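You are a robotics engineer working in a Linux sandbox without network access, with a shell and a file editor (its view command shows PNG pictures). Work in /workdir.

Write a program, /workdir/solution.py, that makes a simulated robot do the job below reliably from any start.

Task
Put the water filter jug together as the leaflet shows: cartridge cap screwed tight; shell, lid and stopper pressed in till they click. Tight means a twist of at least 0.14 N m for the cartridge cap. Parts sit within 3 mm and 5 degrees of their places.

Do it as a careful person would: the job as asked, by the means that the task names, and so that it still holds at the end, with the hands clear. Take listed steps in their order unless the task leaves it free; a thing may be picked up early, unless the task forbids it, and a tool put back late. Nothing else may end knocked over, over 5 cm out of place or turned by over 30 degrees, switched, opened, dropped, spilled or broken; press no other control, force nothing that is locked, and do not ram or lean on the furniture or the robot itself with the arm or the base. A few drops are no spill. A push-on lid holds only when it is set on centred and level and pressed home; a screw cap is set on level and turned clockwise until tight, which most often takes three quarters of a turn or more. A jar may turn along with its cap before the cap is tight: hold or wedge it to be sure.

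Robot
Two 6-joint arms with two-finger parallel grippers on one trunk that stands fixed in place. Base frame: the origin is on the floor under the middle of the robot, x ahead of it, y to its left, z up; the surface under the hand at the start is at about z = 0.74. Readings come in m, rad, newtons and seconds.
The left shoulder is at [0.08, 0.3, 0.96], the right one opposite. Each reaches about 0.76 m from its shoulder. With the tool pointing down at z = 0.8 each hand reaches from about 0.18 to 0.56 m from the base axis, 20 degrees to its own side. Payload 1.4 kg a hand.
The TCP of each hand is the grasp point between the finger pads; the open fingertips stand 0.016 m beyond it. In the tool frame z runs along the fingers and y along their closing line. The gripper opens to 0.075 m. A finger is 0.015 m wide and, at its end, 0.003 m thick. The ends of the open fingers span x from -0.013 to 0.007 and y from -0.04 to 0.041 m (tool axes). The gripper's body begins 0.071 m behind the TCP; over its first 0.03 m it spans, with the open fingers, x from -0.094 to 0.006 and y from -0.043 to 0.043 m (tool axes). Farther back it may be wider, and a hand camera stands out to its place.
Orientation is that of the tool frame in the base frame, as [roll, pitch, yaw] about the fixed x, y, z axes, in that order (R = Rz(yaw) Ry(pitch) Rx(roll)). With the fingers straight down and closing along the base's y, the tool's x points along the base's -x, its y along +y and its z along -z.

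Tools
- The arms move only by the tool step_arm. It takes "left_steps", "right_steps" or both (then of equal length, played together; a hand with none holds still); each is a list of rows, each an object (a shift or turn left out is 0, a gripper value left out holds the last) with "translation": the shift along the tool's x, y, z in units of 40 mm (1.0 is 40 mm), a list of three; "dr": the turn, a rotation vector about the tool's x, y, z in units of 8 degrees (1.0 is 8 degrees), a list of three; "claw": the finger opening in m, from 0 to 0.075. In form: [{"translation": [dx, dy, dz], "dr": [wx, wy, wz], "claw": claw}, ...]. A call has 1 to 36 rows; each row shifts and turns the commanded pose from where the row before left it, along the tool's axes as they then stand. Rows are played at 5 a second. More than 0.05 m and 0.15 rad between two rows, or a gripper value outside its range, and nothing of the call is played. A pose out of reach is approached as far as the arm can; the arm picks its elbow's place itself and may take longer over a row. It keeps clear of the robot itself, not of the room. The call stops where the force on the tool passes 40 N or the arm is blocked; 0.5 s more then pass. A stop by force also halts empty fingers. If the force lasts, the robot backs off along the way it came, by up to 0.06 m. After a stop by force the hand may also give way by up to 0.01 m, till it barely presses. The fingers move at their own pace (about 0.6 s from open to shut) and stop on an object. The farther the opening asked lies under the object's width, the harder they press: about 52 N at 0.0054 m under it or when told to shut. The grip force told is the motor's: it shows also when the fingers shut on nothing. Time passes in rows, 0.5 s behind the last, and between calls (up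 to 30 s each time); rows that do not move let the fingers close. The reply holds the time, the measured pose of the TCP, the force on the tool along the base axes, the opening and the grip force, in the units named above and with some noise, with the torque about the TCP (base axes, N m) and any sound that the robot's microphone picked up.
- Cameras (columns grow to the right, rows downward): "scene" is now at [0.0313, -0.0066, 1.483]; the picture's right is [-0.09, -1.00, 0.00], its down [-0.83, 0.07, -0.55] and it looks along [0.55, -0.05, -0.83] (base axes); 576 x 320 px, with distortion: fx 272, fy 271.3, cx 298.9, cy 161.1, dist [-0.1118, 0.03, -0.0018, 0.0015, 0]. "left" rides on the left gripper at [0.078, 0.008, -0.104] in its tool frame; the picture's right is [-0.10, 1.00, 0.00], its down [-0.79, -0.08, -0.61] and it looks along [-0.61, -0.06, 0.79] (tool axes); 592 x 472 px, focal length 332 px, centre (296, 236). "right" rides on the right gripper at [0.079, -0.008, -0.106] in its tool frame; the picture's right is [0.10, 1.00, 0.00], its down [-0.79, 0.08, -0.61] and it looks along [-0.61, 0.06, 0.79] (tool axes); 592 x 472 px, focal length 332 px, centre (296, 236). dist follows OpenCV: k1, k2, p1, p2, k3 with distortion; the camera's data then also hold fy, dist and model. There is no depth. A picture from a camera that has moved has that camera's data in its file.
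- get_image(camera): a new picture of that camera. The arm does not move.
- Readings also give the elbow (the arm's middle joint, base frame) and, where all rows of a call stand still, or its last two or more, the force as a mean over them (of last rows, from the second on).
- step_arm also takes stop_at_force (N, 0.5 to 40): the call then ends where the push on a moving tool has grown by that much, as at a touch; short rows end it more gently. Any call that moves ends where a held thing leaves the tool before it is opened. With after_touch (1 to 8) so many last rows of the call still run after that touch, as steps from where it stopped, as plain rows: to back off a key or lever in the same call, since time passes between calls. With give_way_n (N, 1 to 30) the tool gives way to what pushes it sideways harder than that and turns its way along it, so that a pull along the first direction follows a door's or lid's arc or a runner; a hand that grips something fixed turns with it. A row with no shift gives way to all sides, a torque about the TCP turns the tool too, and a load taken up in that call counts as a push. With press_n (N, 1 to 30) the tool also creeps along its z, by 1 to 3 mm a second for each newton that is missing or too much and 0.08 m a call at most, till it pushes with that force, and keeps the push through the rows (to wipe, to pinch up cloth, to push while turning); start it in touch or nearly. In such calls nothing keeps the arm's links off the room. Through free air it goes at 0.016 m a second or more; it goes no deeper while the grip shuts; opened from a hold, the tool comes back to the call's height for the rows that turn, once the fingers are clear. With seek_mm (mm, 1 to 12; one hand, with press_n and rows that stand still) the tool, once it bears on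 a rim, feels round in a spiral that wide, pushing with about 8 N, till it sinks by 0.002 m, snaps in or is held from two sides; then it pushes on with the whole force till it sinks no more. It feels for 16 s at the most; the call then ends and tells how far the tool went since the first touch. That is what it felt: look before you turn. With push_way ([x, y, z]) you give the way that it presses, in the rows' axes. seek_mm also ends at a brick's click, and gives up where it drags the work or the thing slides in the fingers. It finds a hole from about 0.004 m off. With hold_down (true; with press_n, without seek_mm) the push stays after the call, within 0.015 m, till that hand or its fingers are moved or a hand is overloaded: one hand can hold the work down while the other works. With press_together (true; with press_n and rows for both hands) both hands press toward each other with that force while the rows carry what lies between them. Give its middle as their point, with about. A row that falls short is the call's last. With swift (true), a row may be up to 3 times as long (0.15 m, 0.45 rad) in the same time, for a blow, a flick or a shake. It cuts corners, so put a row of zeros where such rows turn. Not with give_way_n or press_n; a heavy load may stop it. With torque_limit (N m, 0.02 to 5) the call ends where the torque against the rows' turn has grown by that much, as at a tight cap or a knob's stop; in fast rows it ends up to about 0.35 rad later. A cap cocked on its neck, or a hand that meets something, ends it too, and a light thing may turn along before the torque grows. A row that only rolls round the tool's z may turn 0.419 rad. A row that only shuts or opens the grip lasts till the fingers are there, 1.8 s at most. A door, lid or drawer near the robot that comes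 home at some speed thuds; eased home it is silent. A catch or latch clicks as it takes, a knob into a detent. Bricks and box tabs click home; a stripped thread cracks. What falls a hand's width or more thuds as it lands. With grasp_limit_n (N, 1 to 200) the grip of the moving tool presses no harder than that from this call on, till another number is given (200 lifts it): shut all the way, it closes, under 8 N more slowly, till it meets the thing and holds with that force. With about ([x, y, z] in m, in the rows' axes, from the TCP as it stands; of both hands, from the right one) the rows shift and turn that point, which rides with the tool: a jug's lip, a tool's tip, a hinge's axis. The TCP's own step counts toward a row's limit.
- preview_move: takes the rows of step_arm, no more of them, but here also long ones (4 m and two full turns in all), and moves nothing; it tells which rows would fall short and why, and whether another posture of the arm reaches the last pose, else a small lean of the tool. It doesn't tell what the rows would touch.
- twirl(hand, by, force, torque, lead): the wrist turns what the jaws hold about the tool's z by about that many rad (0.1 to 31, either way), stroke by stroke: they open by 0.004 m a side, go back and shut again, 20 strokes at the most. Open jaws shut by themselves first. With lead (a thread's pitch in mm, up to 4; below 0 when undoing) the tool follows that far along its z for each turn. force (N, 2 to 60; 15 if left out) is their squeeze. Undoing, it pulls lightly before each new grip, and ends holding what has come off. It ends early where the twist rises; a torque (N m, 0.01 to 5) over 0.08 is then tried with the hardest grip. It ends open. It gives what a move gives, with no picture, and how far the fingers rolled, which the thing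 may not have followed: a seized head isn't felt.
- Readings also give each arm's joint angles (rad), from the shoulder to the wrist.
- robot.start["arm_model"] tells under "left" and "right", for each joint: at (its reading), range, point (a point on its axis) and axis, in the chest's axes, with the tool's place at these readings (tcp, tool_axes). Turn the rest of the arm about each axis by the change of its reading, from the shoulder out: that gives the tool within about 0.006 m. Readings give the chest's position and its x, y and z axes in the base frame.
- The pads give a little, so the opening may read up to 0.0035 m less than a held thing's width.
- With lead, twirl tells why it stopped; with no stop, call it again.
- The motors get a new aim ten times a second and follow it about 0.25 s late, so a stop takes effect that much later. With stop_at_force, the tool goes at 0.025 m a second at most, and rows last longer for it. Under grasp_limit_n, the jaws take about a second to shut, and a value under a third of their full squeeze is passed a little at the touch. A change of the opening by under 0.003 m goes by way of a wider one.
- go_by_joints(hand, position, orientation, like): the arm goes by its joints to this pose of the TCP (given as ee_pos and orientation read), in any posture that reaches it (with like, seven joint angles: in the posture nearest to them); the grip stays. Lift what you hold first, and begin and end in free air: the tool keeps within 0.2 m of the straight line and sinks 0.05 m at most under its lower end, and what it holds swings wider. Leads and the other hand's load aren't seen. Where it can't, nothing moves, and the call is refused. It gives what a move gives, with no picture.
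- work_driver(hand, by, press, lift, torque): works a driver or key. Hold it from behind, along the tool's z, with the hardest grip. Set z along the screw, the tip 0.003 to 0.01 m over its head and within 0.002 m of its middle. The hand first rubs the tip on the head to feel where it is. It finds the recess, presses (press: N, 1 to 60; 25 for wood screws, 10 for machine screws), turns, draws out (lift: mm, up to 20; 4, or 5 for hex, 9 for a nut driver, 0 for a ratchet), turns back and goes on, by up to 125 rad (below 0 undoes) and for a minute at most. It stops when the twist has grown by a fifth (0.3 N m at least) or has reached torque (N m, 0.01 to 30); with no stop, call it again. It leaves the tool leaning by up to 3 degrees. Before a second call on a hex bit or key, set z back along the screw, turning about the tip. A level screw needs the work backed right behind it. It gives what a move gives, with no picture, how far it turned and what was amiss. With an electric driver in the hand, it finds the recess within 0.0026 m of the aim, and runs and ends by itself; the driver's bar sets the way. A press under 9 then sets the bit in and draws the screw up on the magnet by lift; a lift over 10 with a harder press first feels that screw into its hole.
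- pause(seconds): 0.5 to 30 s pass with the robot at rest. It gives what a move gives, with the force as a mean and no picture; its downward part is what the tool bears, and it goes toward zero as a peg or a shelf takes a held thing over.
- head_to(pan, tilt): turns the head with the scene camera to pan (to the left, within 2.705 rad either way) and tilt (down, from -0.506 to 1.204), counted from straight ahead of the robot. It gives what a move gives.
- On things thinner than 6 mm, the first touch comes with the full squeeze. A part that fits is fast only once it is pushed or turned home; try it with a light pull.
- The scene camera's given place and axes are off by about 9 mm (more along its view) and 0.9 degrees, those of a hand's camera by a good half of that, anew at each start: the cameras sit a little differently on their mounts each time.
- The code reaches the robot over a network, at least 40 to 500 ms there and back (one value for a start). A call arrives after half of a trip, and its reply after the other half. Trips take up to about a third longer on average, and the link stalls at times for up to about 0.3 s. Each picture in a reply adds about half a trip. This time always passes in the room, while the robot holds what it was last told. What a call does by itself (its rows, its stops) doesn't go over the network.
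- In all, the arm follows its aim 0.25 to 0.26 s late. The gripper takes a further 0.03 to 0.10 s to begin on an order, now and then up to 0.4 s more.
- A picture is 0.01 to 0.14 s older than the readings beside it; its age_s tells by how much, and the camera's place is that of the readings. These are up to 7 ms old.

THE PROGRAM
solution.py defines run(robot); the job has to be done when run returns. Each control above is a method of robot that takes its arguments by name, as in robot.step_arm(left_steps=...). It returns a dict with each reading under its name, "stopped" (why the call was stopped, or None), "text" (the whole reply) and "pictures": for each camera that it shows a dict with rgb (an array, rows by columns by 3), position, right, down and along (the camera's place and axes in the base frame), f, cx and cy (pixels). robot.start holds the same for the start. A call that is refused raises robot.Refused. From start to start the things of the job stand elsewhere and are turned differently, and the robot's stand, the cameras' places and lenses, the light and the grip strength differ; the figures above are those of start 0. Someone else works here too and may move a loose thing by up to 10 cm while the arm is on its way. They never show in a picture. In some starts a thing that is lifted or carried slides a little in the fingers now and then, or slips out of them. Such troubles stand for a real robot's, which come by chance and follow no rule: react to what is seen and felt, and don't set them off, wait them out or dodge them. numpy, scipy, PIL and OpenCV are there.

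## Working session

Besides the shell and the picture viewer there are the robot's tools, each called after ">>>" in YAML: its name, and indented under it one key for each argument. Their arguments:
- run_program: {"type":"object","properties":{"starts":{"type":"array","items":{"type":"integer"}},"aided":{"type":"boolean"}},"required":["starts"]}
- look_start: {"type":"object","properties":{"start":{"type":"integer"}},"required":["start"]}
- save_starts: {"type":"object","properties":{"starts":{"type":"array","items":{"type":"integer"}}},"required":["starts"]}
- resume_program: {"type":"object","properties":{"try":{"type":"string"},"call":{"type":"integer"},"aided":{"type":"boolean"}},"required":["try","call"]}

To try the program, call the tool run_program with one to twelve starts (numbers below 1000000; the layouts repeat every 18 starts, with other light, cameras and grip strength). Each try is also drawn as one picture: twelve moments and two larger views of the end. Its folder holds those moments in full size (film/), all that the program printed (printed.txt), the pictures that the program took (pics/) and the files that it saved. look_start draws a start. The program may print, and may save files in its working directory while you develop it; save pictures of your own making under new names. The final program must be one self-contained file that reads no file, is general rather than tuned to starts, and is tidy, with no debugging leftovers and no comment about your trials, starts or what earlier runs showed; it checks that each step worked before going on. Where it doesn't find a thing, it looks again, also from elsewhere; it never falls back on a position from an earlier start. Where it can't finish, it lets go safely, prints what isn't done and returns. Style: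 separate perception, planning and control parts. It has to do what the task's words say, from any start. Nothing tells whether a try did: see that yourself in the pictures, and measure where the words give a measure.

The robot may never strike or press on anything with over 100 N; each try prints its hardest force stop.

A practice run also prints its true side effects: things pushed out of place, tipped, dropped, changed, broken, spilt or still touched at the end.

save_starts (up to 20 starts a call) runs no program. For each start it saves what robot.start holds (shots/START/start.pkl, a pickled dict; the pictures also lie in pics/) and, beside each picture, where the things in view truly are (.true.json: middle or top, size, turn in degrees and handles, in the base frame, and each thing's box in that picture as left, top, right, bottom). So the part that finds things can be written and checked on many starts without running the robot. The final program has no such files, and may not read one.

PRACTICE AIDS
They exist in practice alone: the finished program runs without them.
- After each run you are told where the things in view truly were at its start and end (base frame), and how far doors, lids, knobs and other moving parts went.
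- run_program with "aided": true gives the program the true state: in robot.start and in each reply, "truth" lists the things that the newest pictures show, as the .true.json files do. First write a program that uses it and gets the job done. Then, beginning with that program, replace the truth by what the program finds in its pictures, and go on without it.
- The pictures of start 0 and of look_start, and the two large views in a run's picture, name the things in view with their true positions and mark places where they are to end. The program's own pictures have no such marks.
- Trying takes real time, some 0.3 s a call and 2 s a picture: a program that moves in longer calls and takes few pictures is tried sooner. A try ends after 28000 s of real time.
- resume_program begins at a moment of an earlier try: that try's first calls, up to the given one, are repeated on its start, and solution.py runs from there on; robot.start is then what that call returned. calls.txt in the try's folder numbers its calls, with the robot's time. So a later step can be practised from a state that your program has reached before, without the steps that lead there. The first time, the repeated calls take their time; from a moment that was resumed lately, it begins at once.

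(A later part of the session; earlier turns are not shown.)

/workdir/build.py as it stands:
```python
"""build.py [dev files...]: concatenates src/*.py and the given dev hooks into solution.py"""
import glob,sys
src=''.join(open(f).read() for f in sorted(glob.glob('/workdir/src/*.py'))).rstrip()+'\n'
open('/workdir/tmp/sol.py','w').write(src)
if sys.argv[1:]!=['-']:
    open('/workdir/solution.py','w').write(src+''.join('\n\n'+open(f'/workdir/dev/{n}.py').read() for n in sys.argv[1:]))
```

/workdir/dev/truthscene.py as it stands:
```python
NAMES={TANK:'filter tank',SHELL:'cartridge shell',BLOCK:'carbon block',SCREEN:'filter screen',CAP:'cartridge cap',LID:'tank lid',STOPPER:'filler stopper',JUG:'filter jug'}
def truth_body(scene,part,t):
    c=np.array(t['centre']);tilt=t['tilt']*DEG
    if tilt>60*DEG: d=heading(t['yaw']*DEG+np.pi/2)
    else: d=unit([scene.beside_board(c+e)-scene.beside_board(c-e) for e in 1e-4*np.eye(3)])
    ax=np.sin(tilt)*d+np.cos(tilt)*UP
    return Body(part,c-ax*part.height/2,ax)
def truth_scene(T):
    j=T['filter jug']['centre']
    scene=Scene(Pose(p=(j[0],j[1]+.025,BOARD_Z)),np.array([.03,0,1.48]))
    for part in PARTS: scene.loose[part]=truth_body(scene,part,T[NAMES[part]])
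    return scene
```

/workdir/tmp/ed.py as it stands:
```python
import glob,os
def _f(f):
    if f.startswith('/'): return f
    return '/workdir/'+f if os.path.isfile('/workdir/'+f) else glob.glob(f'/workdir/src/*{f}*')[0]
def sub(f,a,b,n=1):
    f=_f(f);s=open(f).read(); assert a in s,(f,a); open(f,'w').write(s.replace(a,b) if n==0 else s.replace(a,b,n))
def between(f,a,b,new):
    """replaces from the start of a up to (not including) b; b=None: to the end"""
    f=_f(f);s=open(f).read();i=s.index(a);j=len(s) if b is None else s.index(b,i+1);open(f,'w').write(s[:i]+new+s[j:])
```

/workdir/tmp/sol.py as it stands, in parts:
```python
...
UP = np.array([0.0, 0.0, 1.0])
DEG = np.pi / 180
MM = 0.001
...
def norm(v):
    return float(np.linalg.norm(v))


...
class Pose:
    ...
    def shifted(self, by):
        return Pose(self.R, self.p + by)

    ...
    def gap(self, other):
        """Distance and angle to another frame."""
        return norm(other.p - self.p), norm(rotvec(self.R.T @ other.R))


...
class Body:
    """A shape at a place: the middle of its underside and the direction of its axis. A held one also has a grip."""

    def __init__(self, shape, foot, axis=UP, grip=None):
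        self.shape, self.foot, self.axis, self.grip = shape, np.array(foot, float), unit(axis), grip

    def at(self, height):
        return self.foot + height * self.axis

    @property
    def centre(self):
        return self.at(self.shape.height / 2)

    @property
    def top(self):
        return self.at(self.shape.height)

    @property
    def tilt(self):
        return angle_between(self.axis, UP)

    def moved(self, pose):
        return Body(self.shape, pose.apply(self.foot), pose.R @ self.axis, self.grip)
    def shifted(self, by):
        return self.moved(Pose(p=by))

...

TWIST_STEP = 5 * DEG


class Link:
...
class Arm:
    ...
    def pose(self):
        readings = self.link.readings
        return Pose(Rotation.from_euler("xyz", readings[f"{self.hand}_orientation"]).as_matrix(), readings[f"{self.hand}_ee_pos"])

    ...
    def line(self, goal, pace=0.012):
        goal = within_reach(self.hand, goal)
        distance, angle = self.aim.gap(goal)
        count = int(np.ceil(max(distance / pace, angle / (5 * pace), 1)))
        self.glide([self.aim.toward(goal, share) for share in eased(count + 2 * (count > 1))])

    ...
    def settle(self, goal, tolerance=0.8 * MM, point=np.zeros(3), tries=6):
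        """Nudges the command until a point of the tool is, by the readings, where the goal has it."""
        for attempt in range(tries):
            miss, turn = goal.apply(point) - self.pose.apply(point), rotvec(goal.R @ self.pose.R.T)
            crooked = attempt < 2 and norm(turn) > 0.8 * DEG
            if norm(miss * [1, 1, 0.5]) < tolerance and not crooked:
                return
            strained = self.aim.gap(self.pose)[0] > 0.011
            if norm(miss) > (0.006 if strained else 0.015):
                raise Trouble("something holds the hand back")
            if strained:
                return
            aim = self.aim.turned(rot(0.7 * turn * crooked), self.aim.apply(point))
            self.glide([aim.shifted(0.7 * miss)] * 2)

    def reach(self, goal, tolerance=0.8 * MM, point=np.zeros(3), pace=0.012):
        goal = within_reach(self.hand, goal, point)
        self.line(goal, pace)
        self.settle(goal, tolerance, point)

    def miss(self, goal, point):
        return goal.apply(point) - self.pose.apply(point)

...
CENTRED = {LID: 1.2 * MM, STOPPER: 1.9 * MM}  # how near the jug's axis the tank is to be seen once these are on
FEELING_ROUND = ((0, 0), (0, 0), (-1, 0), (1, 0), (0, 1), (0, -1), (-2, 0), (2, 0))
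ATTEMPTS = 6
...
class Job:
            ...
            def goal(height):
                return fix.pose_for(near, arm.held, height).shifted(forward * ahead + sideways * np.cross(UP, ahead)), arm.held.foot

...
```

```bash
cd /workdir; cat src/20_vision.py src/30_scene.py
```

```text
# ======================================================================================
# Perception: fitting outlines to pictures
# ======================================================================================

PAINT = {"white": (200, 202, 200), "blue": (55, 105, 185), "black": (40, 40, 42)}
GROUND_PAINT = (125.0, 95.0, 60.0)
GLASS_STEP = (-1.3, 0.0, 1.3)  # a wall of the jug makes things bluer; a step longer than 1 lets fainter edges count
# One finger's outline as its hand's camera sees it, in tool axes, y counted from the pad.
FINGER = MM * np.array([(3.2, 25.2, -60.2), (5.6, 23.3, -49.4), (5.5, 7.5, -11.4), (5.3, 2.6, 16.3),
                        (3.9, 0.3, 16.8), (-8.6, -0.4, 12.9), (-55.4, 2.5, -40.2)])


def sample(image, xy):
    """Bilinear look-up of an image at pixel positions of shape (n, m, 2)."""
    xy = xy.astype(np.float32)
    return cv2.remap(image, xy[..., 0], xy[..., 1], cv2.INTER_LINEAR, borderMode=cv2.BORDER_REPLICATE)


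def ramp(value, low, high):
    return np.clip((value - low) / (high - low), 0, 1)


def camera_of(picture):
    axes = np.c_[picture["right"], picture["down"], picture["along"]]
    return Pose(Rotation.from_matrix(axes).as_matrix(), picture["position"])


def finger_outlines(opening):
    return [(FINGER + [0, opening / 2, 0]) * [1, side, 1] for side in (1, -1)]


class View:
    """A picture freed of distortion, with its camera's frame."""

    def __init__(self, picture, camera=None, zoom=1):
        self.camera = camera or camera_of(picture)
        self.f = zoom * float(picture["f"])
        self.middle = zoom * np.array([picture["cx"], picture["cy"]]) - 0.5
        self.rgb = np.asarray(picture["rgb"], np.float32)
        if "dist" in picture:
            lens = np.array([[picture["f"], 0, picture["cx"] - 0.5], [0, picture["fy"], picture["cy"] - 0.5], [0, 0, 1]])
            ideal = np.array([[self.f, 0, self.middle[0]], [0, self.f, self.middle[1]], [0, 0, 1]])
            size = (zoom * self.rgb.shape[1], zoom * self.rgb.shape[0])
            maps = cv2.initUndistortRectifyMap(lens, np.array(picture["dist"], float), None, ideal, size, cv2.CV_32FC1)
            self.rgb = cv2.remap(self.rgb, *maps, cv2.INTER_CUBIC, borderMode=cv2.BORDER_REPLICATE).clip(0, 255)
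        elif zoom != 1:
            self.rgb = cv2.resize(self.rgb, None, fx=zoom, fy=zoom, interpolation=cv2.INTER_CUBIC).clip(0, 255)
        self.smooth = cv2.GaussianBlur(self.rgb, (0, 0), 0.6)
        self.brightness = np.median(self.rgb[::8, ::8].mean(2)) + 10
        self.gx = cv2.Scharr(self.smooth, -1, 1, 0) / 32
        self.gy = cv2.Scharr(self.smooth, -1, 0, 1) / 32
        self.free = np.zeros(self.rgb.shape[:2], np.uint8)
        self.free[3:-3, 3:-3] = 1
        self._coarse = None

    def project(self, points):
        local = (np.asarray(points) - self.camera.p) @ self.camera.R
        return self.middle + self.f * local[..., :2] / np.maximum(local[..., 2:], 0.005)

    def rays(self, pixels):
        xy = (np.asarray(pixels, float) - self.middle) / self.f
        return np.concatenate([xy, np.ones_like(xy[..., :1])], -1) @ self.camera.R.T

    def on_level(self, pixels, z):
        """The points at height z that these pixels show."""
        rays = self.rays(pixels)
        return self.camera.p + rays * (z - self.camera.p[2]) / np.minimum(rays[..., 2:], -1e-3)

    def shows(self, pixels):
        x, y = np.rint(pixels).astype(int).T
        return self.free[np.clip(y, 0, len(self.free) - 1), np.clip(x, 0, self.free.shape[1] - 1)] > 0

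    def overlap(self, a, b):
        """Whether two bodies may overlap in the picture."""
        sights = [body.centre - self.camera.p for body in (a, b)]
        sizes = [np.hypot(body.shape.radius, body.shape.height / 2) / norm(sight) for body, sight in zip((a, b), sights)]
        return angle_between(*sights) < np.arcsin(np.minimum(sizes, 1)).sum()

    def cover(self, points, margin=3):
        """Leaves out the area that a polygon in space hides."""
        polygon = [np.rint(self.project(points)).astype(np.int32)]
        cv2.fillPoly(self.free, polygon, 0)
        cv2.polylines(self.free, polygon, True, 0, 2 * margin + 1)

    def cover_gripper(self, tool, opening):
        for finger in finger_outlines(opening):
            self.cover(tool.apply(finger))
        self.cover(tool.apply([(5 * MM, y, z) for y, z in ((-0.1, -0.057), (0.1, -0.057), (0.1, -0.1), (-0.1, -0.1))]))

    def normals(self, points, tangents):
        along = unit(self.project(points + 1e-4 * tangents) - self.project(points))
        return along[:, ::-1] * [1, -1]

    def slopes(self, points, normals):
        """How far each point's image moves along its normal, per metre that the point moves."""
        local = (points - self.camera.p) @ self.camera.R
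        depth = local[:, 2:]
        return (self.f / depth * np.c_[normals, -(normals * local[:, :2] / depth).sum(1)]) @ self.camera.R.T

    def paint(self, pixels, bodies):
        """The colours that the bodies, lit from above, should have at these pixels."""
        rays = self.rays(pixels)
        depth, colour = np.full(len(rays), np.inf), np.tile(GROUND_PAINT, (len(rays), 1))
        for body in bodies:
            t, normal = body.cast(self.camera.p, rays)
            nearer = t < depth
            depth[nearer] = t[nearer]
            colour[nearer] = (0.6 + 0.4 * normal[nearer, 2:]) * PAINT[body.shape.colour]
        return colour

    def edges(self, pixels, normals, contrast, reach):
        """For each outline point: how far along its normal the best fitting edge lies, and how clear it is."""
        steps = np.arange(-2 * reach - 1, 2 * reach + 1.01, 0.5)
        xy = pixels[:, None] + steps[:, None] * normals[:, None]
        gx, gy = sample(self.gx, xy), sample(self.gy, xy)
        nx, ny = normals.T[:, :, None, None].astype(np.float32)
        crossing, along = gx * nx + gy * ny, gx * ny - gy * nx
        size = np.sqrt(np.einsum("ijk,ijk->ij", crossing, crossing))
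        level = 1.2 + 0.02 * sample(self.smooth, xy[:, ::3]).mean(axis=(1, 2))[:, None]
        level /= np.linalg.norm(contrast, axis=1, keepdims=True).clip(1)
        clear = np.maximum(size - 1.5 * np.sqrt(np.einsum("ijk,ijk->ij", along, along)), 0) / level
        clear = clear ** 2 / (1 + clear ** 2) * (0.8 + 0.2 * np.tanh(clear / 6))
        clear *= np.einsum("ijk,ik->ij", crossing, contrast.astype(np.float32)) >= -0.1 * size
        before, here, after = size[:, :-2], size[:, 1:-1], size[:, 2:]
        clear = clear[:, 1:-1] * ((here >= before) & (here > after))
        offset = steps[1:-1] + 0.25 * np.clip((after - before) / np.maximum(2 * here - before - after, 1e-6), -1, 1)
        pick = np.arange(len(pixels)), (clear * np.exp(-0.5 * (offset / reach) ** 2)).argmax(1)
        return offset[pick], clear[pick]

    def coarse(self):
        """Colour gradients at half size, scaled by the brightness around them, in a blank frame."""
        if self._coarse is None:
            small = cv2.pyrDown(self.rgb)
            scale = self.free[::2, ::2, None] / (48 + cv2.blur(small.mean(2), (7, 7))[..., None])
            self._coarse = [np.pad(scale * cv2.Scharr(small, -1, *d), ((80, 80), (80, 80), (0, 0))) for d in ((1, 0), (0, 1))]
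        return self._coarse


def outline(view, bodies, others=(), pitch=3.0):
    """The visible edge points of bodies, their tangents, and the colour step expected across each."""
    eye = view.camera.p
    solid = [b for b in (*bodies, *others) if b.shape.colour in PAINT]
    pieces = []
    for body in bodies:
        points, tangents, outward = body.lines(eye, pitch * norm(body.centre - eye) / view.f)
        near = [other for other in solid if view.overlap(body, other)]
        seen = view.shows(view.project(points))
        for other in near:
            seen[seen] = other.crossings(eye, points[seen] + 0.15 * MM * outward[seen] - eye).min((0, 2)) > 1
        points, tangents = points[seen], tangents[seen]
        pixels, normals = view.project(points), view.normals(points, tangents)
        if body.shape.colour in PAINT:
            before, after = np.split(view.paint(np.vstack([pixels - 0.5 * normals, pixels + 0.5 * normals]), near), 2)
            pieces.append((points, tangents, unit(after - before) * (np.linalg.norm(after - before, axis=1)[:, None] > 18)))
        else:
            before, after = (np.isfinite(body.crossings(eye, view.rays(pixels + s * normals))).sum((0, 2)) for s in (-0.5, 0.5))
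            edge = before != after
            pieces.append((points[edge], tangents[edge], np.outer(np.sign(after - before)[edge], GLASS_STEP)))
    return [np.vstack(column) for column in zip(*pieces)]


def shares(pixels):
    """Weights by which outline points that fall on the same spot count as one."""
    _, spot, crowd = np.unique(pixels // 2.5 @ [1, 10000], return_inverse=True, return_counts=True)
    return 1 / crowd[spot]


def robust_step(jacobian, offset, clear, reach, stiffness, so_far):
    """One step of a reweighted least-squares fit to edges under a prior. Also gives each point's agreement."""
    step = np.zeros(len(so_far))
    for _ in range(4):
        weighted = jacobian.T * (clear / (1 + ((offset - jacobian @ step) / (0.5 * reach)) ** 2) ** 1.5)
        step = np.linalg.solve(weighted @ jacobian + stiffness, weighted @ offset - stiffness @ so_far)
    return step, clear * np.exp(-0.5 * ((offset - jacobian @ step) / 0.8) ** 2)


def refine(view, bodies, others=(), reaches=(4, 3, 2, 1.5, 1, 1), place_sd=0.03, axis_sd=0.1, by_colour=True):
    """Moves bodies as one until their outline lies on the picture's edges: on those of the expected colours, or on any.
    Gives the match, 0 to 1, and them."""
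    pivot, total, moved = bodies[0].centre, np.zeros(6), list(bodies)
    stiffness = 4 * np.diag(np.r_[np.ones(3) * place_sd, np.ones(3) * axis_sd] ** -2)
    for reach in reaches:
        points, tangents, contrast = outline(view, moved, others)
        if len(points) < 15:
            return 0.0, moved
        normals = view.normals(points, tangents)
        offset, clear = view.edges(view.project(points), normals, contrast * by_colour, reach)
        slope = view.slopes(points, normals)
        jacobian = np.c_[slope, np.cross(points - moved[0].centre, slope)]
        step, agreement = robust_step(jacobian, offset, clear, reach, stiffness, total)
        total += step
        moved = [b.moved(Pose().turned(rot(total[3:]), pivot).shifted(total[:3])) for b in bodies]
    weights = shares(view.project(points))
    return float(agreement @ weights / (weights.sum() + 5)), moved


def slide(view, bodies, others, window, count=3):
    """Slides the bodies' outline over a window of the picture. Gives the best scores with the bodies moved there."""
    points, tangents, contrast = outline(view, bodies, others, 5.0)
    if len(points) < 12:
        return []
    keep = slice(None, None, 1 + len(points) // 160)
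    cells = np.rint(view.project(points[keep]) / 2).astype(int) + 80
    normals = view.normals(points[keep], tangents[keep])
    half = int(np.clip(window / 2, 2, 78))
    score = np.zeros((2 * half + 1, 2 * half + 1), np.float32)
    for (x, y), (nx, ny), step in zip(cells, normals.astype(np.float32), contrast[keep].astype(np.float32)):
        gx, gy = (g[y - half:y + half + 1, x - half:x + half + 1] for g in view.coarse())
        crossing, along = gx * nx + gy * ny, gx * ny - gy * nx
        size = np.einsum("ijk,ijk->ij", crossing, crossing)
        score += (crossing @ step >= 0) * size / (1 / max(1, step @ step) + size + 6 * np.einsum("ijk,ijk->ij", along, along))
    ys, xs = np.nonzero(score >= cv2.dilate(score, np.ones((5, 5))))
    eye, centre, found = view.camera.p, bodies[0].centre, []
    for i in np.argsort(-score[ys, xs])[:count]:
        ray = view.rays(view.project(centre) + 2.0 * np.array([xs[i] - half, ys[i] - half]))
        shift = ray * ((centre - eye) @ view.camera.R[:, 2]) + eye - centre
        found.append((float(score[ys[i], xs[i]]) / (len(cells) + 3), [b.shifted(shift) for b in bodies]))
    return found


def best_first(scored):
    return sorted(scored, key=lambda entry: -entry[0])


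def likeness(view, bodies, others):
    """1 if the picture has the first body's colour where that body should show, and down to a half if it hasn't."""
    body, eye = bodies[0], view.camera.p
    middle, rim = view.project(body.centre), view.project(body.rims()[::5])
    pixels = np.vstack([middle + share * (rim - middle) for share in (0.4, 0.85)])
    rays = view.rays(pixels)
    depth = body.cast(eye, rays)[0]
    seen = view.shows(pixels) & np.isfinite(depth)
    for other in (*bodies[1:], *others):
        if other.shape.colour in PAINT and view.overlap(body, other):
            seen &= other.cast(eye, rays)[0] > depth
    if seen.sum() < 5:
        return 1.0
    colours = sample(view.smooth, pixels[None, seen])[0] + 10
    blueness, light = np.median(colours[:, 2] / colours[:, 0]), np.median(colours.mean(1)) / view.brightness
    alike = {"white": ramp(blueness, 0.62, 0.76) * ramp(blueness, 1.7, 1.35) * ramp(light, 0.4, 0.6),
             "blue": ramp(blueness, 1.0, 1.25), "black": ramp(light, 1.2, 0.9)}
    return 0.5 + 0.5 * float(alike.get(body.shape.colour, 1))


def locate(view, bodies, others=(), radius=0.015, axis_sd=0.1):
    """Finds bodies, as one, within a radius of where they are expected. Gives the match and them."""
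    def ranked(fits):
        return best_first((score * (likeness(view, moved, others) if radius > 0.01 else 1), moved) for score, moved in fits)

    sight = bodies[0].centre - view.camera.p
    steps = int(np.clip(radius / (0.03 * norm(sight)), 1, 4))
    trials = []
    for depth in np.linspace(-0.8, 0.8, 2 * steps + 1) * radius:
        trials += slide(view, [b.shifted(unit(sight) * depth) for b in bodies], others, view.f * radius / norm(sight))
    starts = [bodies] + [moved for _, moved in ranked(trials)[:4]]
    _, found = ranked(refine(view, start, others, axis_sd=axis_sd) for start in starts)[0]
    return ranked(refine(view, found, others, (*wider, 1.5, 1, 1), axis_sd=axis_sd) for wider in ((), (9, 6, 4, 3, 2)))[0]


def calibrate_mount(shots, stated):
    """Where a hand's camera truly sits in the tool frame, from (picture, opening) pairs that show the fingers."""
    views = [View(picture) for picture, _ in shots]
    models = []
    for _, opening in shots:
        rows = [(a + s * (b - a), side * unit(b - a))
                for side, finger in zip((1, -1), finger_outlines(opening))
                for a, b, count in zip(finger, finger[1:], (6, 24, 10, 2, 5, 24))
                for s in (np.arange(count) + 1.5) / (count + 2)]
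        models.append([np.array(column) for column in zip(*rows)])
    stiffness = np.diag([0.004 ** -2] * 3 + [0.006 ** -2] * 3)

    def fit(error, reaches):
        for reach in reaches:
            terms = []
            for view, (points, tangents) in zip(views, models):
                view.camera = Pose(rot(error[3:]) @ stated.R, stated.p + error[:3])
                pixels, normals = view.project(points), view.normals(points, tangents)
                offset, clear = view.edges(pixels, normals, np.full((len(points), 3), -0.58), reach)
                slope = view.slopes(points, normals)
                terms.append((-np.c_[slope, np.cross(points - view.camera.p, slope)], offset, clear * view.shows(pixels)))
            step, agreement = robust_step(*map(np.concatenate, zip(*terms)), reach, stiffness, error)
            error = error + step
        return float(agreement.mean()), error

    starts = [np.r_[stated.R @ shift, 0, 0, 0] for shift in 0.008 * np.vstack([np.zeros(3), np.eye(3), -np.eye(3)])]
    _, error = best_first(fit(start, (12, 10, 8, 6, 4, 3, 2)) for start in starts)[0]
    match, error = fit(error, (2, 1.5, 1, 1, 1))
    return match, Pose(rot(error[3:]) @ stated.R, stated.p + error[:3])


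# ======================================================================================
# Perception: what is known of the table
# ======================================================================================

# The robot's shoulder plate, mast and arm pedestals: the middle and the size of each.
TRUNK = (((0.04, 0, 0.827), (0.29, 0.87, 0.06)), ((0, 0, 1.2), (0.1, 0.1, 0.7)),
         ((0.06, 0.3, 0.92), (0.12, 0.12, 0.16)), ((0.06, -0.3, 0.92), (0.12, 0.12, 0.16)))
BACKDROP = 0.22  # from the board's middle to the leaflet and the baskets, which lean away
SEEN, SEEN_AGAIN = 0.42, 0.32  # the least match at which a part counts as found, and as found where it is expected


def on_jug(body):
    return body.centre[2] > BOARD_Z + 0.11


class Scene:
    """The board, the jug on it, the parts that lie about and those that are in the jug, in the base frame."""

    def __init__(self, board, eye):
        self.board = board  # the middle of its upper face
        self.eye = eye  # the place of the head's camera
        self.jug = Jug(board.p, UP, -board.R[:, 1])
        self.loose, self.inserted = {}, []
        self.ruled_out = []  # parts, each with a spot where a close look did not find it

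    def shift(self, by):
        self.board, self.eye, self.jug = self.board.shifted(by), self.eye + by, self.jug.shifted(by)
        self.loose = {part: body.shifted(by) for part, body in self.loose.items()}

    def seated(self, part, height=None):
        """A part on the jug's axis: at its seat, or at another height over the tank's underside."""
        return Body(part, self.jug.at(TANK_OVER_JUG + (part.seat if height is None else height)))

    def bodies(self, ignore=()):
        everything = [self.jug, *self.loose.values(), *map(self.seated, self.inserted)]
        return [body for body in everything if body.shape not in ignore]

    def beside_board(self, points):
        """How far points are from the board, seen from above; below zero over it."""
        return box_distance(self.board.inverse().apply(points)[..., :2], 0, BOARD_SIZE[:2])

    def distance(self, points, ignore=(), ground=True):
        """How far points are from the nearest thing."""
        local = self.board.inverse().apply(points)
        distances = [box_distance(points, *box) for box in TRUNK] + [0.9 * (BACKDROP - local[:, 0] + 0.45 * local[:, 2])]
        if ground:
            distances += [points[:, 2] - TABLE_Z, box_distance(local, -BOARD_SIZE[2] / 2 * UP, BOARD_SIZE)]
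        return np.min(distances + [body.distance(points) for body in self.bodies(ignore)], axis=0)

    def may_hold(self, part, spot):
        """Whether a part could lie at a spot on the table."""
        x, y, _ = self.board.inverse().apply(spot)
        return (-0.21 < x < BACKDROP and abs(y) < 0.58 and norm(flat(spot - self.jug.foot)) > 0.05 + 0.7 * part.radius
                and all(other is not part or norm(flat(spot - place)) > 0.025 for other, place in self.ruled_out))

    def supports(self, body):
        """Whether a body lies on the table or on something there, short of the backdrop, as far as a hand can tell."""
        gaps = [other.distance(body.rims()).min() for other in self.bodies([body.shape])]
        height = body.foot[2] - self.lying(body.shape, body.centre, body.axis).foot[2]
        return (height < 0.035 or min(gaps) < 0.015) and self.board.inverse().apply(body.centre)[0] < BACKDROP

    def lying(self, part, spot, axis):
        """A part with its middle over a spot: at rest on the board, or else touching the table."""
        body = centred(part, flat(spot), axis)
        at_rest = np.abs(part.rests - body.tilt).min() < DEG
        on_board = self.beside_board(spot) < (0.4 if at_rest else -1) * part.radius
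        return body.shifted(((BOARD_Z if on_board else TABLE_Z) - body.extent()[0]) * UP)

    def settled(self, body, guess):
        """A body that a hand has seen, freed of that hand's errors: at rest, and in the line in which the head saw it.
        One that lies on something else stays as it was seen."""
        rest = min(body.shape.rests, key=lambda tilt: abs(tilt - body.tilt))
        axis = tilted(rest, bearing(body.axis)) if abs(rest - body.tilt) < 6 * DEG else body.axis
        grounded = self.lying(body.shape, body.centre, axis)
        if self.distance(grounded.rims(), [body.shape], ground=False).min() < 0 and body.foot[2] > grounded.foot[2] + 0.008:
            return body
        if norm(flat(body.centre - guess.centre)) > 0.025:
            return grounded
        body, sight = self.lying(body.shape, guess.centre, axis), guess.centre - self.eye
        return body.shifted(flat(sight) * (body.centre - guess.centre)[2] / sight[2])

    def in_place(self, body):
        """Whether a part is where it is to be let go in the jug, or lower."""
        part, seat = body.shape, self.seated(body.shape)
        return (norm(flat(body.centre - seat.centre)) < 6 * MM and body.tilt < 6 * DEG
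                and body.foot[2] - seat.foot[2] < min(part.release - part.seat, 0.012) + 4 * MM)

    def likely_axes(self, part, spot):
        """The ways in which a part tends to lie at a spot: upright, propped on the board's edge, or on its side."""
        axes = [UP]
        if abs(self.beside_board(spot)) < part.radius + 0.02:
            outward = [self.beside_board(spot + step) - self.beside_board(spot - step) for step in 0.005 * np.eye(3)]
            steepest = np.arctan(1.3 * BOARD_SIZE[2] / part.radius)
            axes += [tilted(share * steepest, bearing(outward)) for share in (0.55, 0.95)]
        for tilt in part.rests[1:]:
            axes += [tilted(tilt, azimuth) for azimuth in np.arange(0, 360 if tilt < 3 else 1, 20) * DEG]
        return axes

    def free_spots(self, part, margin, apart=0.07):
        """Spots on the board, or on the table next to it, with a margin of room around the part."""
        grid = np.array([(x, y, 0.02) for x in np.arange(-0.15, 0.081, 0.01) for y in np.arange(-0.46, 0.461, 0.02)])
        spots = self.board.apply(grid)
        room = np.minimum(self.distance(spots, [part], ground=False), np.linalg.norm(spots - self.jug.foot, axis=1) - JUG.radius)
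        spare = np.minimum(room - margin, np.abs(self.beside_board(spots)) - margin / 8) - part.radius
        chosen = []
        for i in np.argsort(-spare):
            if spare[i] > 0 and all(norm(spots[i] - other) > apart for other in chosen):
                chosen.append(spots[i])
        return chosen


def fits_from(view, starts, others, radius, count):
    """Slides each of several bodies over the picture, and fits the most promising. Gives their matches and them."""
    trials = []
    for body in starts:
        for score, (moved,) in slide(view, [body], others, view.f * radius / norm(body.centre - view.camera.p), 1):
            trials.append((score * likeness(view, [moved], others), moved))
    fits = [locate(view, [start], others, 0.014, 0.2) for _, start in best_first(trials)[:count]]
    return [(match, turned_over(body) if body.shape is BLOCK and body.axis[2] < 0 else body) for match, (body,) in fits]


def mistaken(view, body):
    """Whether the screen's disc shows no holes, or the stopper's shows some."""
    if body.shape not in (SCREEN, STOPPER) or angle_between(body.axis, view.camera.p - body.centre) > 65 * DEG:
        return False
    (e1, e2), (turn, radius) = across(body.axis), np.linspace((0, 0.011), (6 * np.pi, 0.018), 120).T[:, :, None]
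    level = body.shape.corners[body.shape.corners[:, 0] > 0.02, 1].max()
    grey = sample(view.smooth, view.project(body.at(level) + radius * (np.cos(turn) * e1 + np.sin(turn) * e2))[None])[0].mean(1)
    return (np.percentile(np.abs(np.diff(grey)), 70) > 0.07 * grey.mean()) != (body.shape is SCREEN)


def merit(view, match, body, others):
    """How much of the picture a body explains: a plain outline may match as well as a rich one, but tells less."""
    size = shares(view.project(outline(view, [body], others)[0])).sum()
    return (match - 0.33 - 0.03 * body.tilt - 0.1 * mistaken(view, body)) * size


def most_telling(view, fits, others):
    return max(fits, key=lambda fit: (fit[0] > SEEN, merit(view, *fit, others)), default=(0.0, None))


def recognise(view, scene, guess, radius=0.035):
    """Finds what lies where a part is thought to be: that part or one like it in a likely way, or else that part
    in any way. Gives the match and the body."""
    def best(fits):
        return most_telling(view, [(match, body) for match, body in fits if body and scene.supports(body)], others)

    def in_likely_ways(part):
        starts = [scene.lying(part, guess.centre, axis) for axis in [guess.axis] + scene.likely_axes(part, guess.centre)]
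        return [fit for upright, count in ((True, 2), (False, 4))
                for fit in fits_from(view, [b for b in starts if (b.tilt < 55 * DEG) == upright], others, radius, count)]

    wanted, others, eye = guess.shape, scene.bodies([guess.shape]), view.camera.p
    match, body = best(in_likely_ways(wanted))
    rivals = [fit for part in PARTS if part not in (wanted, *scene.inserted) and part.colour == wanted.colour
              and abs(part.radius - wanted.radius) < 0.01 for fit in in_likely_ways(part) if fit[0] > SEEN + 0.15]
    if match > SEEN:
        rivals = [(score, rival) for score, rival in rivals
                  if angle_between(rival.centre - eye, body.centre - eye) < wanted.radius / norm(body.centre - eye)]
    match, body = best([(match, body), *rivals])
    if match > SEEN + 0.1:
        return match, body
    starts = [scene.lying(wanted, guess.centre, axis).shifted(rise * UP) for axis in directions(18 * DEG) for rise in (0, 0.02)]
    return best([(match, body), *fits_from(view, starts, scene.bodies(scene.loose), radius, 10)])


def recognise_on_jug(view, scene, part):
    """Finds a part that lies in any way on the jug or in it. Gives the match and the body."""
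    stack = [scene.seated(other) for other in scene.inserted] or scene.jug.pieces()
    match, (host, *_) = locate(view, stack, (), 0.03, 0.06)
    if match > 0.2:
        view.camera = view.camera.turned(swing(host.axis, UP), host.foot).shifted(stack[0].foot - host.foot)
    low, high = scene.seated(part).centre, scene.seated(part, max(part.mouth, TANK.height) + 0.01).centre
    centres, fits = np.linspace(low, high, 2 + int(norm(high - low) / 0.018)), []
    for axes in ([UP], directions(22 * DEG)):
        fits += fits_from(view, [centred(part, centre, axis) for centre in centres for axis in axes], stack, 0.05, 6)
    return most_telling(view, fits, stack)


def locate_jug(view, jug, others, radius):
    """Finds the empty jug, if enough of it shows. Its faint outline easily misleads, so several leans are tried.
    Gives the match and the tank as it would sit in it."""
    leans = [Pose().turned(rot(3 * DEG * axis), jug.centre) for axis in np.vstack([np.zeros(3), np.eye(2, 3), -np.eye(2, 3)])]
    match, pieces = best_first(locate(view, jug.moved(lean).pieces(), others, radius, 0.06) for lean in leans)[0]
    shown = shares(view.project(outline(view, pieces, others)[0])).sum()
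    return match * (shown > 60), Body(TANK, pieces[0].at(TANK_OVER_JUG), pieces[0].axis)


def seat_of(view, tank, part, others):
    """Finds a part on the axis of the tank. Gives the match, its height over the tank's underside and its tilt there."""
    starts = [Body(part, tank.at(part.seat + rise), tank.axis) for rise in np.arange(-2, 13, 2) * MM]
    match, (body,) = best_first(refine(view, [start], others, (3, 2, 1.5, 1), (5e-5, 5e-5, 0.01), 0.05) for start in starts)[0]
    return match, float((body.foot - tank.foot) @ tank.axis), angle_between(body.axis, tank.axis)


def tank_offset(view, stack, handle):
    """Finds the tank with what is on it, and the jug's wall below. Gives the match and the tank's offset from the jug's axis."""
    _, stack = locate(view, stack, (), 0.035, 0.05)
    sight = unit(flat(stack[0].foot - view.camera.p))
    shifts = [MM * (farther * sight + higher * UP) for farther in (-8, 0, 8) for higher in (-3, 0, 3)]
    found, stack = best_first(refine(view, [b.shifted(shift) for b in stack], (), (6, 4, 3, 2, 1.5, 1, 1)) for shift in shifts)[0]
    _, stack = refine(view, stack, (), (1.5, 1, 1), by_colour=False)
    tank = stack[0]
    jug = Jug(tank.at(-TANK_OVER_JUG), tank.axis, handle)
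    starts = [jug.shifted(aside * MM * np.cross(UP, sight)) for aside in (-3, -1.5, 0, 1.5, 3)]
    match, (jug,) = best_first(refine(view, [start], stack, (3, 2, 1.5, 1, 1), (0.005, 0.005, 0.001), 0.001) for start in starts)[0]
    return min(found, match), flat(tank.at(TANK.mouth) - jug.top)


class Fix:
    """Where the fitted tank's underside is for one arm, from a look by its hand. The readings misjudge how
    the hand leans, and the upright tank shows by how much."""

    def __init__(self, tool, tank):
        level = swing(tank.axis, UP)
        self.origin = tool.p + level @ (tank.foot - tool.p)
        self.skew = Pose(tool.R.T @ level @ tool.R)

    def expected(self, tool, body):
        """A body counted from the tank's underside, as the hand's camera should find it."""
        return body.shifted(self.origin).moved(tool @ (tool @ self.skew).inverse())

    def place_of(self, tool, held):
        """A part given in the tool frame, counted from the tank's underside."""
        return held.moved(tool @ self.skew).shifted(-self.origin)

    def pose_for(self, near, held, height):
        """The tool pose that puts a held part upright at a height on the tank's axis."""
        return carrying(near @ self.skew, held, Body(held.shape, self.origin + height * UP)) @ self.skew.inverse()
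```

```bash
cd /workdir/tmp; cat d15.py; python d15.py cap 018 019 | head -80
```

```text
import glob,re,sys,numpy as np,collections
np.set_printoptions(precision=1,suppress=True)
W=sys.argv[1]
for d in sorted(f for k in sys.argv[2:] for f in glob.glob(f'/workdir/runs/{k}*')):
    part=None;n=None;est=None
    for l in open(d+'/log.txt'):
        if '] fit ' in l: part=l.split('] fit ')[1].strip().split()[-1]
        if part!=W: continue
        if '] enter' in l: n=0;hand=l.split()[3];B=[]
        elif 'check_held' in l: m=l.split()[3]
        elif n is not None and 'FIX' in l and 'held foot' in l: n+=1;est=np.array(re.search(r'held foot \[(.*?)\]',l).group(1).split(),float);ih=l.split('in hand')[1].strip();pic=l[1:].split()[0]
        elif n is not None and 'TRUTH' in l and part!='tank':
            p={k:np.array(v.split(),float) for k,v in re.findall(r'(\w+) \[([^]]*)\]',l)};k=part.split()[-1]
            if k in p and 'tank' in p and abs(p[k][2]-est[2])<6:
                a=p['jug']-[60,300 if hand=='left' else -300];a/=np.linalg.norm(a);e=p[k]-p['tank']-est
                B.append((e[:2]@a,e[:2]@[-a[1],a[0]],e[2]))
        elif n is not None and ('check_seat' in l or 'TROUBLE' in l): print(d[-10:],hand[0],n,np.mean(B,0),m,pic,ih);n=None
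18_start21 r 2 [-1.3  0.3 -0.6] 0.73 267 [ 7.5 -0.3 25.5] lean 30.7 side -0.4
18_start27 l 2 [-0.4  0.5 -0.6] 0.79 324 [10.3 -0.  25.9] lean 25.5 side -0.1
18_start61 r 3 [-0.2 -0.4 -0.8] 0.84 378 [10.8  0.2 24.4] lean 40.2 side -0.2
18_start68 r 1 [-0.3  0.4 -1.3] 0.66 303 [ 8.1 -0.1 23.5] lean 30.1 side -0.1
18_start71 r 2 [-0.9  0.2 -0.6] 0.73 491 [ 9.1  0.2 25.8] lean 29.9 side -0.2
18_start74 l 1 [ 0.6 -0.7 -0.8] 0.74 310 [ 4.  -0.1 26.6] lean 20.3 side 0.1
18_start77 r 1 [-0.4  0.1 -0.6] 0.73 266 [ 5.7 -0.2 26.3] lean 25.4 side 0.3
18_start78 l 3 [ 0.2  0.2 -1. ] 0.72 390 [ 8.7 -0.1 25.2] lean 25.6 side -0.0
19_start71 r 1 [-0.8 -0.3 -1.5] 0.73 360 [ 7.4  0.3 25.2] lean 29.8 side 0.0
19_start79 r 4 [-2.7 -0.4 -0.1] 0.84 456 [ 9.  -0.5 26.4] lean 40.1 side 0.4
19_start80 r 1 [-1.2 -0.5 -0.2] 0.77 337 [ 6.9  0.2 27.2] lean 29.6 side -0.2
19_start81 l 1 [-0.  -0.1 -0.5] 0.79 291 [ 7.  -0.1 22.7] lean 25.3 side -0.2
19_start83 r 1 [-1.   0.5 -0.5] 0.75 335 [ 1.6  0.2 28.1] lean 18.8 side -0.0
19_start86 r 2 [-1.6  0.  -0.5] 0.66 327 [11.6  0.  25.9] lean 31.0 side -0.3
19_start87 r 1 [-0.4  0.1 -0.4] 0.65 280 [ 8.1  0.2 26.5] lean 25.0 side -0.5
19_start89 r 1 [-0.2 -0.5 -1.2] 0.82 327 [ 8.7  0.  25.2] lean 29.6 side 0.0
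19_start91 r 6 [-1.8  0.9 -0.5] 0.82 355 [10.4 -0.5 25.5] lean 35.0 side -0.2
19_start92 l 1 [-0.7 -0.2 -0.2] 0.79 305 [ 5.4 -0.1 26.7] lean 19.7 side 0.2
19_start94 l 1 [-0.9  1.1  0.1] 0.72 308 [ 0.3  0.  24.2] lean 9.7 side 0.0
19_start95 r 8 [-0.8 -0.4 -1.1] 0.65 360 [ 6.6 -0.1 25.7] lean 25.0 side 0.3
19_start95 r 1 [-1.3 -0.7 -0.3] 0.64 412 [ 6.1  0.2 25.9] lean 24.8 side 0.0
```

```bash
cd /workdir; grep -n "fit cartridge cap" runs/019_start95/log.txt; awk '/fit cartridge cap/{f=1} f' runs/019_start95/log.txt | grep -n -A70 "\] enter" | cut -c1-230 | head -90
```

```text
168:[244 t420] fit cartridge cap
243:[390 t623] fit cartridge cap
18:[262 t460] enter right  
19-[265 t464]     check_held 0.77 cartridge cap c[397.6  34.6 933.2] ax[1.  3.5] tilt3.7 moved [-0.2 -0.2  0.3]
20-[265 t464]     take_fix 0.75 tank c[397.9  31.8 908.9] ax[0.4 3. ] tilt3.1 moved [ 0.2 -1.   0.8]
21-[265 t464]   FIX [398.2  33.8 873. ] [-1.5 -2.6] held foot [-0.5  1.5 47.3] tilt 0.7 | in hand [ 6.6 -0.2 25.5] lean 25.0 side 0.4
22-[265 t464]   TRUTH jug [392.   39.5] -90.0 | tank [-1.   0.5  0. ] y-93 t0 | cartridge shell [ -1.    0.5 -33.5] y-32 t0 | carbon block [ -2.    0.5 -30. ] y-120 t0 | screen [-2.  -0.5 32.5] y-144 t0 | cartridge cap [-2.   1.5 
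23-[270 t471]   lower True miss [-0.   0.7 -3.1] -> [ 1.2 -0.3  0.2]
24-[279 t481]   lower False miss [ 0.2  0.1 -8.5] -> [-1.2 -1.3 -5.6]
25-[281 t482]     check_held 0.66 cartridge cap c[399.2  34.  935.4] ax[0.4 2.8] tilt2.9 moved [ 0.1  0.1 -0.1]
26-[281 t482]     take_fix 0.75 tank c[397.1  32.3 908.5] ax[0.5 3. ] tilt3.1 moved [-0.8  0.7 -0.4]
27-[281 t482]   FIX [397.5  34.5 872.6] [-1.5 -2.6] held foot [ 1.9  0.4 50. ] tilt 0.3 | in hand [ 6.5 -0.2 25.7] lean 24.9 side 0.4
28-[281 t482]   TRUTH jug [392.   39.5] -90.0 | tank [-1.   0.5  0. ] y-93 t0 | cartridge shell [ -1.    0.5 -33.5] y-32 t0 | carbon block [ -2.    0.5 -30. ] y-120 t0 | screen [-2.  -0.5 32.5] y-144 t0 | cartridge cap [ 0.  -0.5 
29-[284 t487]   lower True miss [ 0.6  0.4 -1.6] -> [ 0.8  0.7 -0.1]
30-[294 t498]   lower False miss [-0.9 -1.1 -9.6] -> [-1.  -1.3 -5.7]
31-[297 t502]     check_held 0.73 cartridge cap c[396.1  32.  933.4] ax[0.8 3.2] tilt3.3 moved [ 0.   0.1 -0. ]
32-[297 t502]     take_fix 0.74 tank c[396.8  32.7 908.5] ax[0.5 3. ] tilt3.1 moved [-0.4  0.3  0.2]
33-[297 t502]   FIX [397.1  34.7 872.8] [-1.4 -2.6] held foot [-0.9 -1.7 48. ] tilt 0.3 | in hand [ 6.4 -0.1 25.8] lean 25.0 side 0.4
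34-[297 t502]   TRUTH jug [392.   39.5] -90.0 | tank [-1.   0.5  0. ] y-93 t0 | cartridge shell [ -1.    0.5 -33.5] y-32 t0 | carbon block [ -2.    1.5 -30. ] y-120 t0 | screen [-2.  -0.5 32.5] y-144 t0 | cartridge cap [-2.  -2.5 
35-[300 t506]   lower True miss [ 0.3  0.3 -3.7] -> [-0.7 -0.1 -0.4]
36-[308 t515]   lower False miss [ 0.2  0.  -6. ] -> [-0.5 -0.8 -4.8]
37-[310 t517]     check_held 0.64 cartridge cap c[398.5  35.7 936.6] ax[0.4 2.6] tilt2.6 moved [-0.  -0.2  0. ]
38-[310 t517]     take_fix 0.76 tank c[396.7  33.  908.5] ax[0.4 3.1] tilt3.1 moved [-0.   0.4 -0.2]
39-[310 t517]   FIX [397.   35.2 872.6] [-1.5 -2.6] held foot [ 1.6  1.4 51. ] tilt 0.5 | in hand [ 6.5 -0.2 25.7] lean 24.9 side 0.2
40-[310 t517]   TRUTH jug [392.   40.5] -90.0 | tank [-1.  -0.5  0. ] y-93 t0 | cartridge shell [ -1.   -0.5 -33.5] y-32 t0 | carbon block [ -2.    0.5 -30. ] y-120 t0 | screen [-2.  -1.5 32.5] y-144 t0 | cartridge cap [ 0.   0.5 
41-[313 t521]   lower True miss [-0.2 -0.5 -5.9] -> [-0.3  0.3 -0.6]
42-[318 t527]   lower False miss [ 0.2  0.1 -8.6] -> [-0.  -0.3 -5.4]
43-[321 t530]     check_held 0.67 cartridge cap c[396.9  36.2 934.5] ax[0.8 3. ] tilt3.1 moved [-0.  0.  0.]
44-[321 t530]     take_fix 0.76 tank c[396.7  33.5 908.6] ax[0.4 3. ] tilt3.1 moved [-0.   0.4  0.1]
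45-[321 t530]   FIX [397.   35.5 872.7] [-1.5 -2.6] held foot [-0.3  1.4 49.4] tilt 0.3 | in hand [ 6.6 -0.2 25.6] lean 25.1 side 0.3
46-[321 t530]   TRUTH jug [392.   40.5] -90.0 | tank [-1.  -0.5  0. ] y-93 t0 | cartridge shell [ -1.   -0.5 -33.5] y-32 t0 | carbon block [ -2.    0.5 -30. ] y-120 t0 | screen [-2.  -1.5 32.5] y-144 t0 | cartridge cap [-1.   0.5 
47-[323 t534]   lower True miss [-1.  -0.8 -5.3] -> [ 0.3  0.4 -0.5]
48-[330 t542]   lower False miss [-0.2  0.  -9. ] -> [-0.6 -0.9 -5.8]
49-[333 t544]     check_held 0.66 cartridge cap c[398.6  34.6 935.5] ax[0.6 2.9] tilt3.0 moved [-0.  0. -0.]
50-[333 t544]     take_fix 0.75 tank c[398.   31.7 908.7] ax[0.4 3. ] tilt3.1 moved [ 1.3 -1.7  0.1]
51-[333 t544]   FIX [398.3  33.8 872.8] [-1.5 -2.6] held foot [ 0.4  1.8 49.7] tilt 0.3 | in hand [ 6.6 -0.2 25.7] lean 25.0 side 0.3
52-[333 t544]   TRUTH jug [392.   40.5] -90.0 | tank [-1.  -0.5  0. ] y-93 t0 | cartridge shell [ -1.   -0.5 -33.5] y-32 t0 | carbon block [ -2.    0.5 -30. ] y-120 t0 | screen [-2.  -1.5 32.5] y-144 t0 | cartridge cap [-1.   0.5 
53-[336 t549]   lower True miss [ 0.6 -0.8 -2.7] -> [ 0.2  0.4 -0.7]
54-[345 t559]   lower False miss [-0.4  0.5 -9. ] -> [-0.8 -1.6 -5.3]
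55-[350 t565]     check_held 0.68 cartridge cap c[396.   30.6 934.4] ax[1.1 3.1] tilt3.3 moved [ 0.1 -0.1 -0. ]
56-[350 t565]     take_fix 0.72 tank c[396.7  33.2 908.3] ax[0.4 3. ] tilt3.1 moved [-1.3  1.4 -0.1]
57-[350 t565]   FIX [397.   35.2 872.7] [-1.5 -2.6] held foot [-1.1 -3.6 49.1] tilt 0.5 | in hand [ 6.6 -0.2 25.7] lean 25.0 side 0.0
58-[350 t565]   TRUTH jug [392.   40.5] -90.0 | tank [-1.  -0.5  0. ] y-93 t0 | cartridge shell [ -1.   -0.5 -33.5] y-32 t0 | carbon block [ -2.    0.5 -30. ] y-120 t0 | screen [-2.  -1.5 32.5] y-144 t0 | cartridge cap [-2.  -4.5 
59-[353 t570]   lower True miss [-0.1 -0.7 -2.5] -> [-0.  -0.4  0.2]
60-[358 t575]   lower False miss [-0.2  0.1 -6.5] -> [-0.9 -0.6 -5.2]
61-[360 t577]     check_held 0.65 cartridge cap c[398.7  37.5 935.6] ax[0.2 2.9] tilt2.9 moved [-0.1  0.1 -0. ]
62-[360 t577]     take_fix 0.76 tank c[396.8  33.1 908.6] ax[0.4 3.1] tilt3.1 moved [ 0.1 -0.  -0.1]
63-[360 t577]   FIX [397.1  35.3 872.6] [-1.5 -2.6] held foot [ 2.1  3.1 50.4] tilt 0.4 | in hand [ 6.6 -0.1 25.7] lean 25.0 side 0.3
64-[360 t577]   TRUTH jug [392.   40.5] -90.0 | tank [-1.  -0.5  0. ] y-93 t0 | cartridge shell [ -1.   -0.5 -33.5] y-32 t0 | carbon block [ -2.    0.5 -30. ] y-120 t0 | screen [-2.  -1.5 32.5] y-144 t0 | cartridge cap [ 1.   1.5 
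65-[364 t583]   lower True miss [-0.5 -0.5 -3.4] -> [0.3 0.1 0.5]
66-[368 t588]   lower False miss [ 0.3  0.1 -7.5] -> [-0.6  0.1 -5.8]
67-[368 t588] TROUBLE in enter : the cartridge cap does not go in
68-[368 t588] recover
69-[368 t588] free_hands
70-[370 t592] put_down right cartridge cap c[ 464.2 -252.5  769.4] ax[0. 0.] tilt0.0
71-[372 t597]     check_held 0.62 cartridge cap c[ 465.1 -250.4  811.9] ax[-0.2 -0.1] tilt0.3 moved [ 0.2  0.1 -0.2]
72-[384 t613]   lower False miss [  0.3  -0.8 -27.3] -> [-0.1  0.3 -9.9]
73-[388 t622] survey
74-[390 t623]   JUG 0.56 [391.1  33.9] -88
75-[390 t623]   SURVEY cap [ 469 -264] lid [431 357] stopper [254  91]
76-[390 t623] fit cartridge cap
77-[390 t623] fetch cartridge cap
78-[390 t623] examine cartridge cap
79-[390 t623] survey cartridge cap
80-[392 t626]   JUG 0.56 [391.1  33.9] -88
81-[392 t626]   SURVEY cap [ 469 -264] lid [431 357] stopper [254  91]
82-[392 t626] look_at cartridge cap c[ 469.1 -264.2  778.4] ax[18.2 -4. ] tilt19.0 
83-[394 t633]     examine 0.78 cartridge cap c[ 456.9 -253.6  766.6] ax[2.8 1.3] tilt3.1 moved [-12.2  10.6 -11.8]
84-[394 t633] take right cartridge cap c[ 1.3  0.  15.1] ax[-24.2  -0. ] tilt155.0 
85-[396 t639]     take 0.75 cartridge cap c[ 460.8 -255.1  763.3] ax[2.2 2.3] tilt3.2 moved [-14.1  12.6  -6. ]
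86-[398 t642]     take 0.73 cartridge cap c[ 462.8 -254.2  764.3] ax[2.1 2.6] tilt3.4 moved [2.  0.9 1. ]
87-[404 t651]     check_held 0.70 cartridge cap c[ 462.6 -254.9  799.8] ax[2.3 2.5] tilt3.4 moved [0.5 0.1 1.3]
88-[404 t651] insert right
--
93:[407 t659] enter right  
94-[412 t666]     check_held 0.64 cartridge cap c[396.4  35.  936. ] ax[0.8 3.5] tilt3.6 moved [-0.4  0.1  0.2]
95-[412 t666]     take_fix 0.77 tank c[396.8  33.3 909. ] ax[0.4 3.1] tilt3.1 moved [-0.5 -0.1  0.8]
96-[412 t666]   FIX [397.1  35.4 873.1] [-1.5 -2.6] held foot [-0.6  0.4 49.9] tilt 0.6 | in hand [ 6.1  0.2 25.9] lean 24.8 side 0.0
97-[412 t666]   TRUTH jug [392.   40.5] -90.0 | tank [-1.  -0.5  0. ] y-93 t0 | cartridge shell [ -1.   -0.5 -33.5] y-32 t0 | carbon block [ -2.    0.5 -30. ] y-120 t0 | screen [-2.  -1.5 32.5] y-144 t0 | cartridge cap [-2.  -1.5 
98-[414 t670]   lower True miss [-0.2 -1.2 -2.7] -> [-0.7  0.7  1.9]
99-[418 t674]   lower True miss [ 0.4  0.  -4.1] -> [-0.  -0.6 -0.3]
100-[426 t683]   lower False miss [-0.  -0.6 -2.3] -> [-0.  -0.8 -1.8]
101-[429 t688] check_seat right cartridge cap 0.0070
102-[430 t688]     take_fix 0.84 tank c[395.1  29.  908.5] ax[0.5 3.1] tilt3.1 moved [ 4.  -5.  -3.5]
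103-[430 t688]   FIX [395.7  33.5 872.7] [-1.5 -2.7] 
104-[430 t688]   TRUTH jug [392.   40.5] -90.0 | tank [-3.  -2.5  0. ] y-93 t0 | cartridge shell [ -3.   -2.5 -33.5] y-32 t0 | carbon block [ -4.   -1.5 -30. ] y-120 t0 | screen [-3.  -2.5 32.5] y-144 t0 | cartridge cap [-3.  -2.5
105-[430 t688]     seat 0.79 cartridge cap c[395.2  29.7 921.5] ax[0.5 3.1] tilt3.1 moved [0. 0. 0.]
106-[430 t688]   SEAT cartridge cap 0.79 h 35.6 tilt 0.4
107-[430 t688] screw
108-[430 t688] clasp left cartridge cap c[ 0.6  0.  15.1] ax[-19.6  -0. ] tilt160.0  
109-[433 t700]     take_fix 0.75 tank c[392.   22.8 920.1] ax[-2.9  3.6] tilt4.7 moved [  0.8 -11.2   8.1]
110-[433 t700]   FIX [387.9  27.9 883.5] [-3.9  2.2] 
```

```bash
cd /workdir/tmp; cat > e_.py <<'EOF'
from ed import *
sub('60_','''            strained = self.aim.gap(self.pose)[0] > 0.011
            if norm(miss) > (0.006 if strained else 0.015):''','''            strained = norm(self.aim.p - self.pose.p - USUAL_SAG * UP) > 0.011
            if norm(miss - max(0.0, miss[2]) / 2 * UP) > (0.006 if strained else 0.015):''')
sub('60_','TWIST_STEP = 5 * DEG\n','TWIST_STEP = 5 * DEG\nUSUAL_SAG = 3.5 * MM\n')
sub('60_','''        self.line(goal, pace)
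        self.settle(''','''        self.line(goal.shifted(self.sag / 2 * UP), pace)
        self.settle(''')
sub('60_','''    @property
    def opening(self):''','''    @property
    def sag(self):
        return max(0.0, self.aim.p[2] - self.pose.p[2])

    @property
    def opening(self):''')
sub('70_','FEELING_ROUND = ((0, 0), (0, 0), (-1, 0), (1, 0), (0, 1), (0, -1), (-2, 0), (2, 0))','FEELING_ROUND = ((0, 0), (0.5, 0), (0.4, 0.9), (0.4, -0.9), (1.2, 0), (-0.8, 0), (2, 0), (0.6, 0), (-1.8, 0), (3, 0))')
EOF
python e_.py; cd ..; python build.py truthscene log; cd tmp; (OMP_NUM_THREADS=1 timeout 560 python mock.py 0 2 4 > m1.txt 2>&1 &  OMP_NUM_THREADS=1 timeout 560 python mock.py 1 7 17 > m2.txt 2>&1; wait); tail -n 12 m1.txt m2.txt
```

```text
==> m1.txt <==
0: calls 561 sim 884 wall 10 cpu 10
2: calls 594 sim 950 wall 16 cpu 16
4: calls 595 sim 934 wall 15 cpu 15

==> m2.txt <==
1: calls 594 sim 932 wall 37 cpu 37
7: calls 591 sim 930 wall 33 cpu 33
17: calls 593 sim 933 wall 19 cpu 19
```

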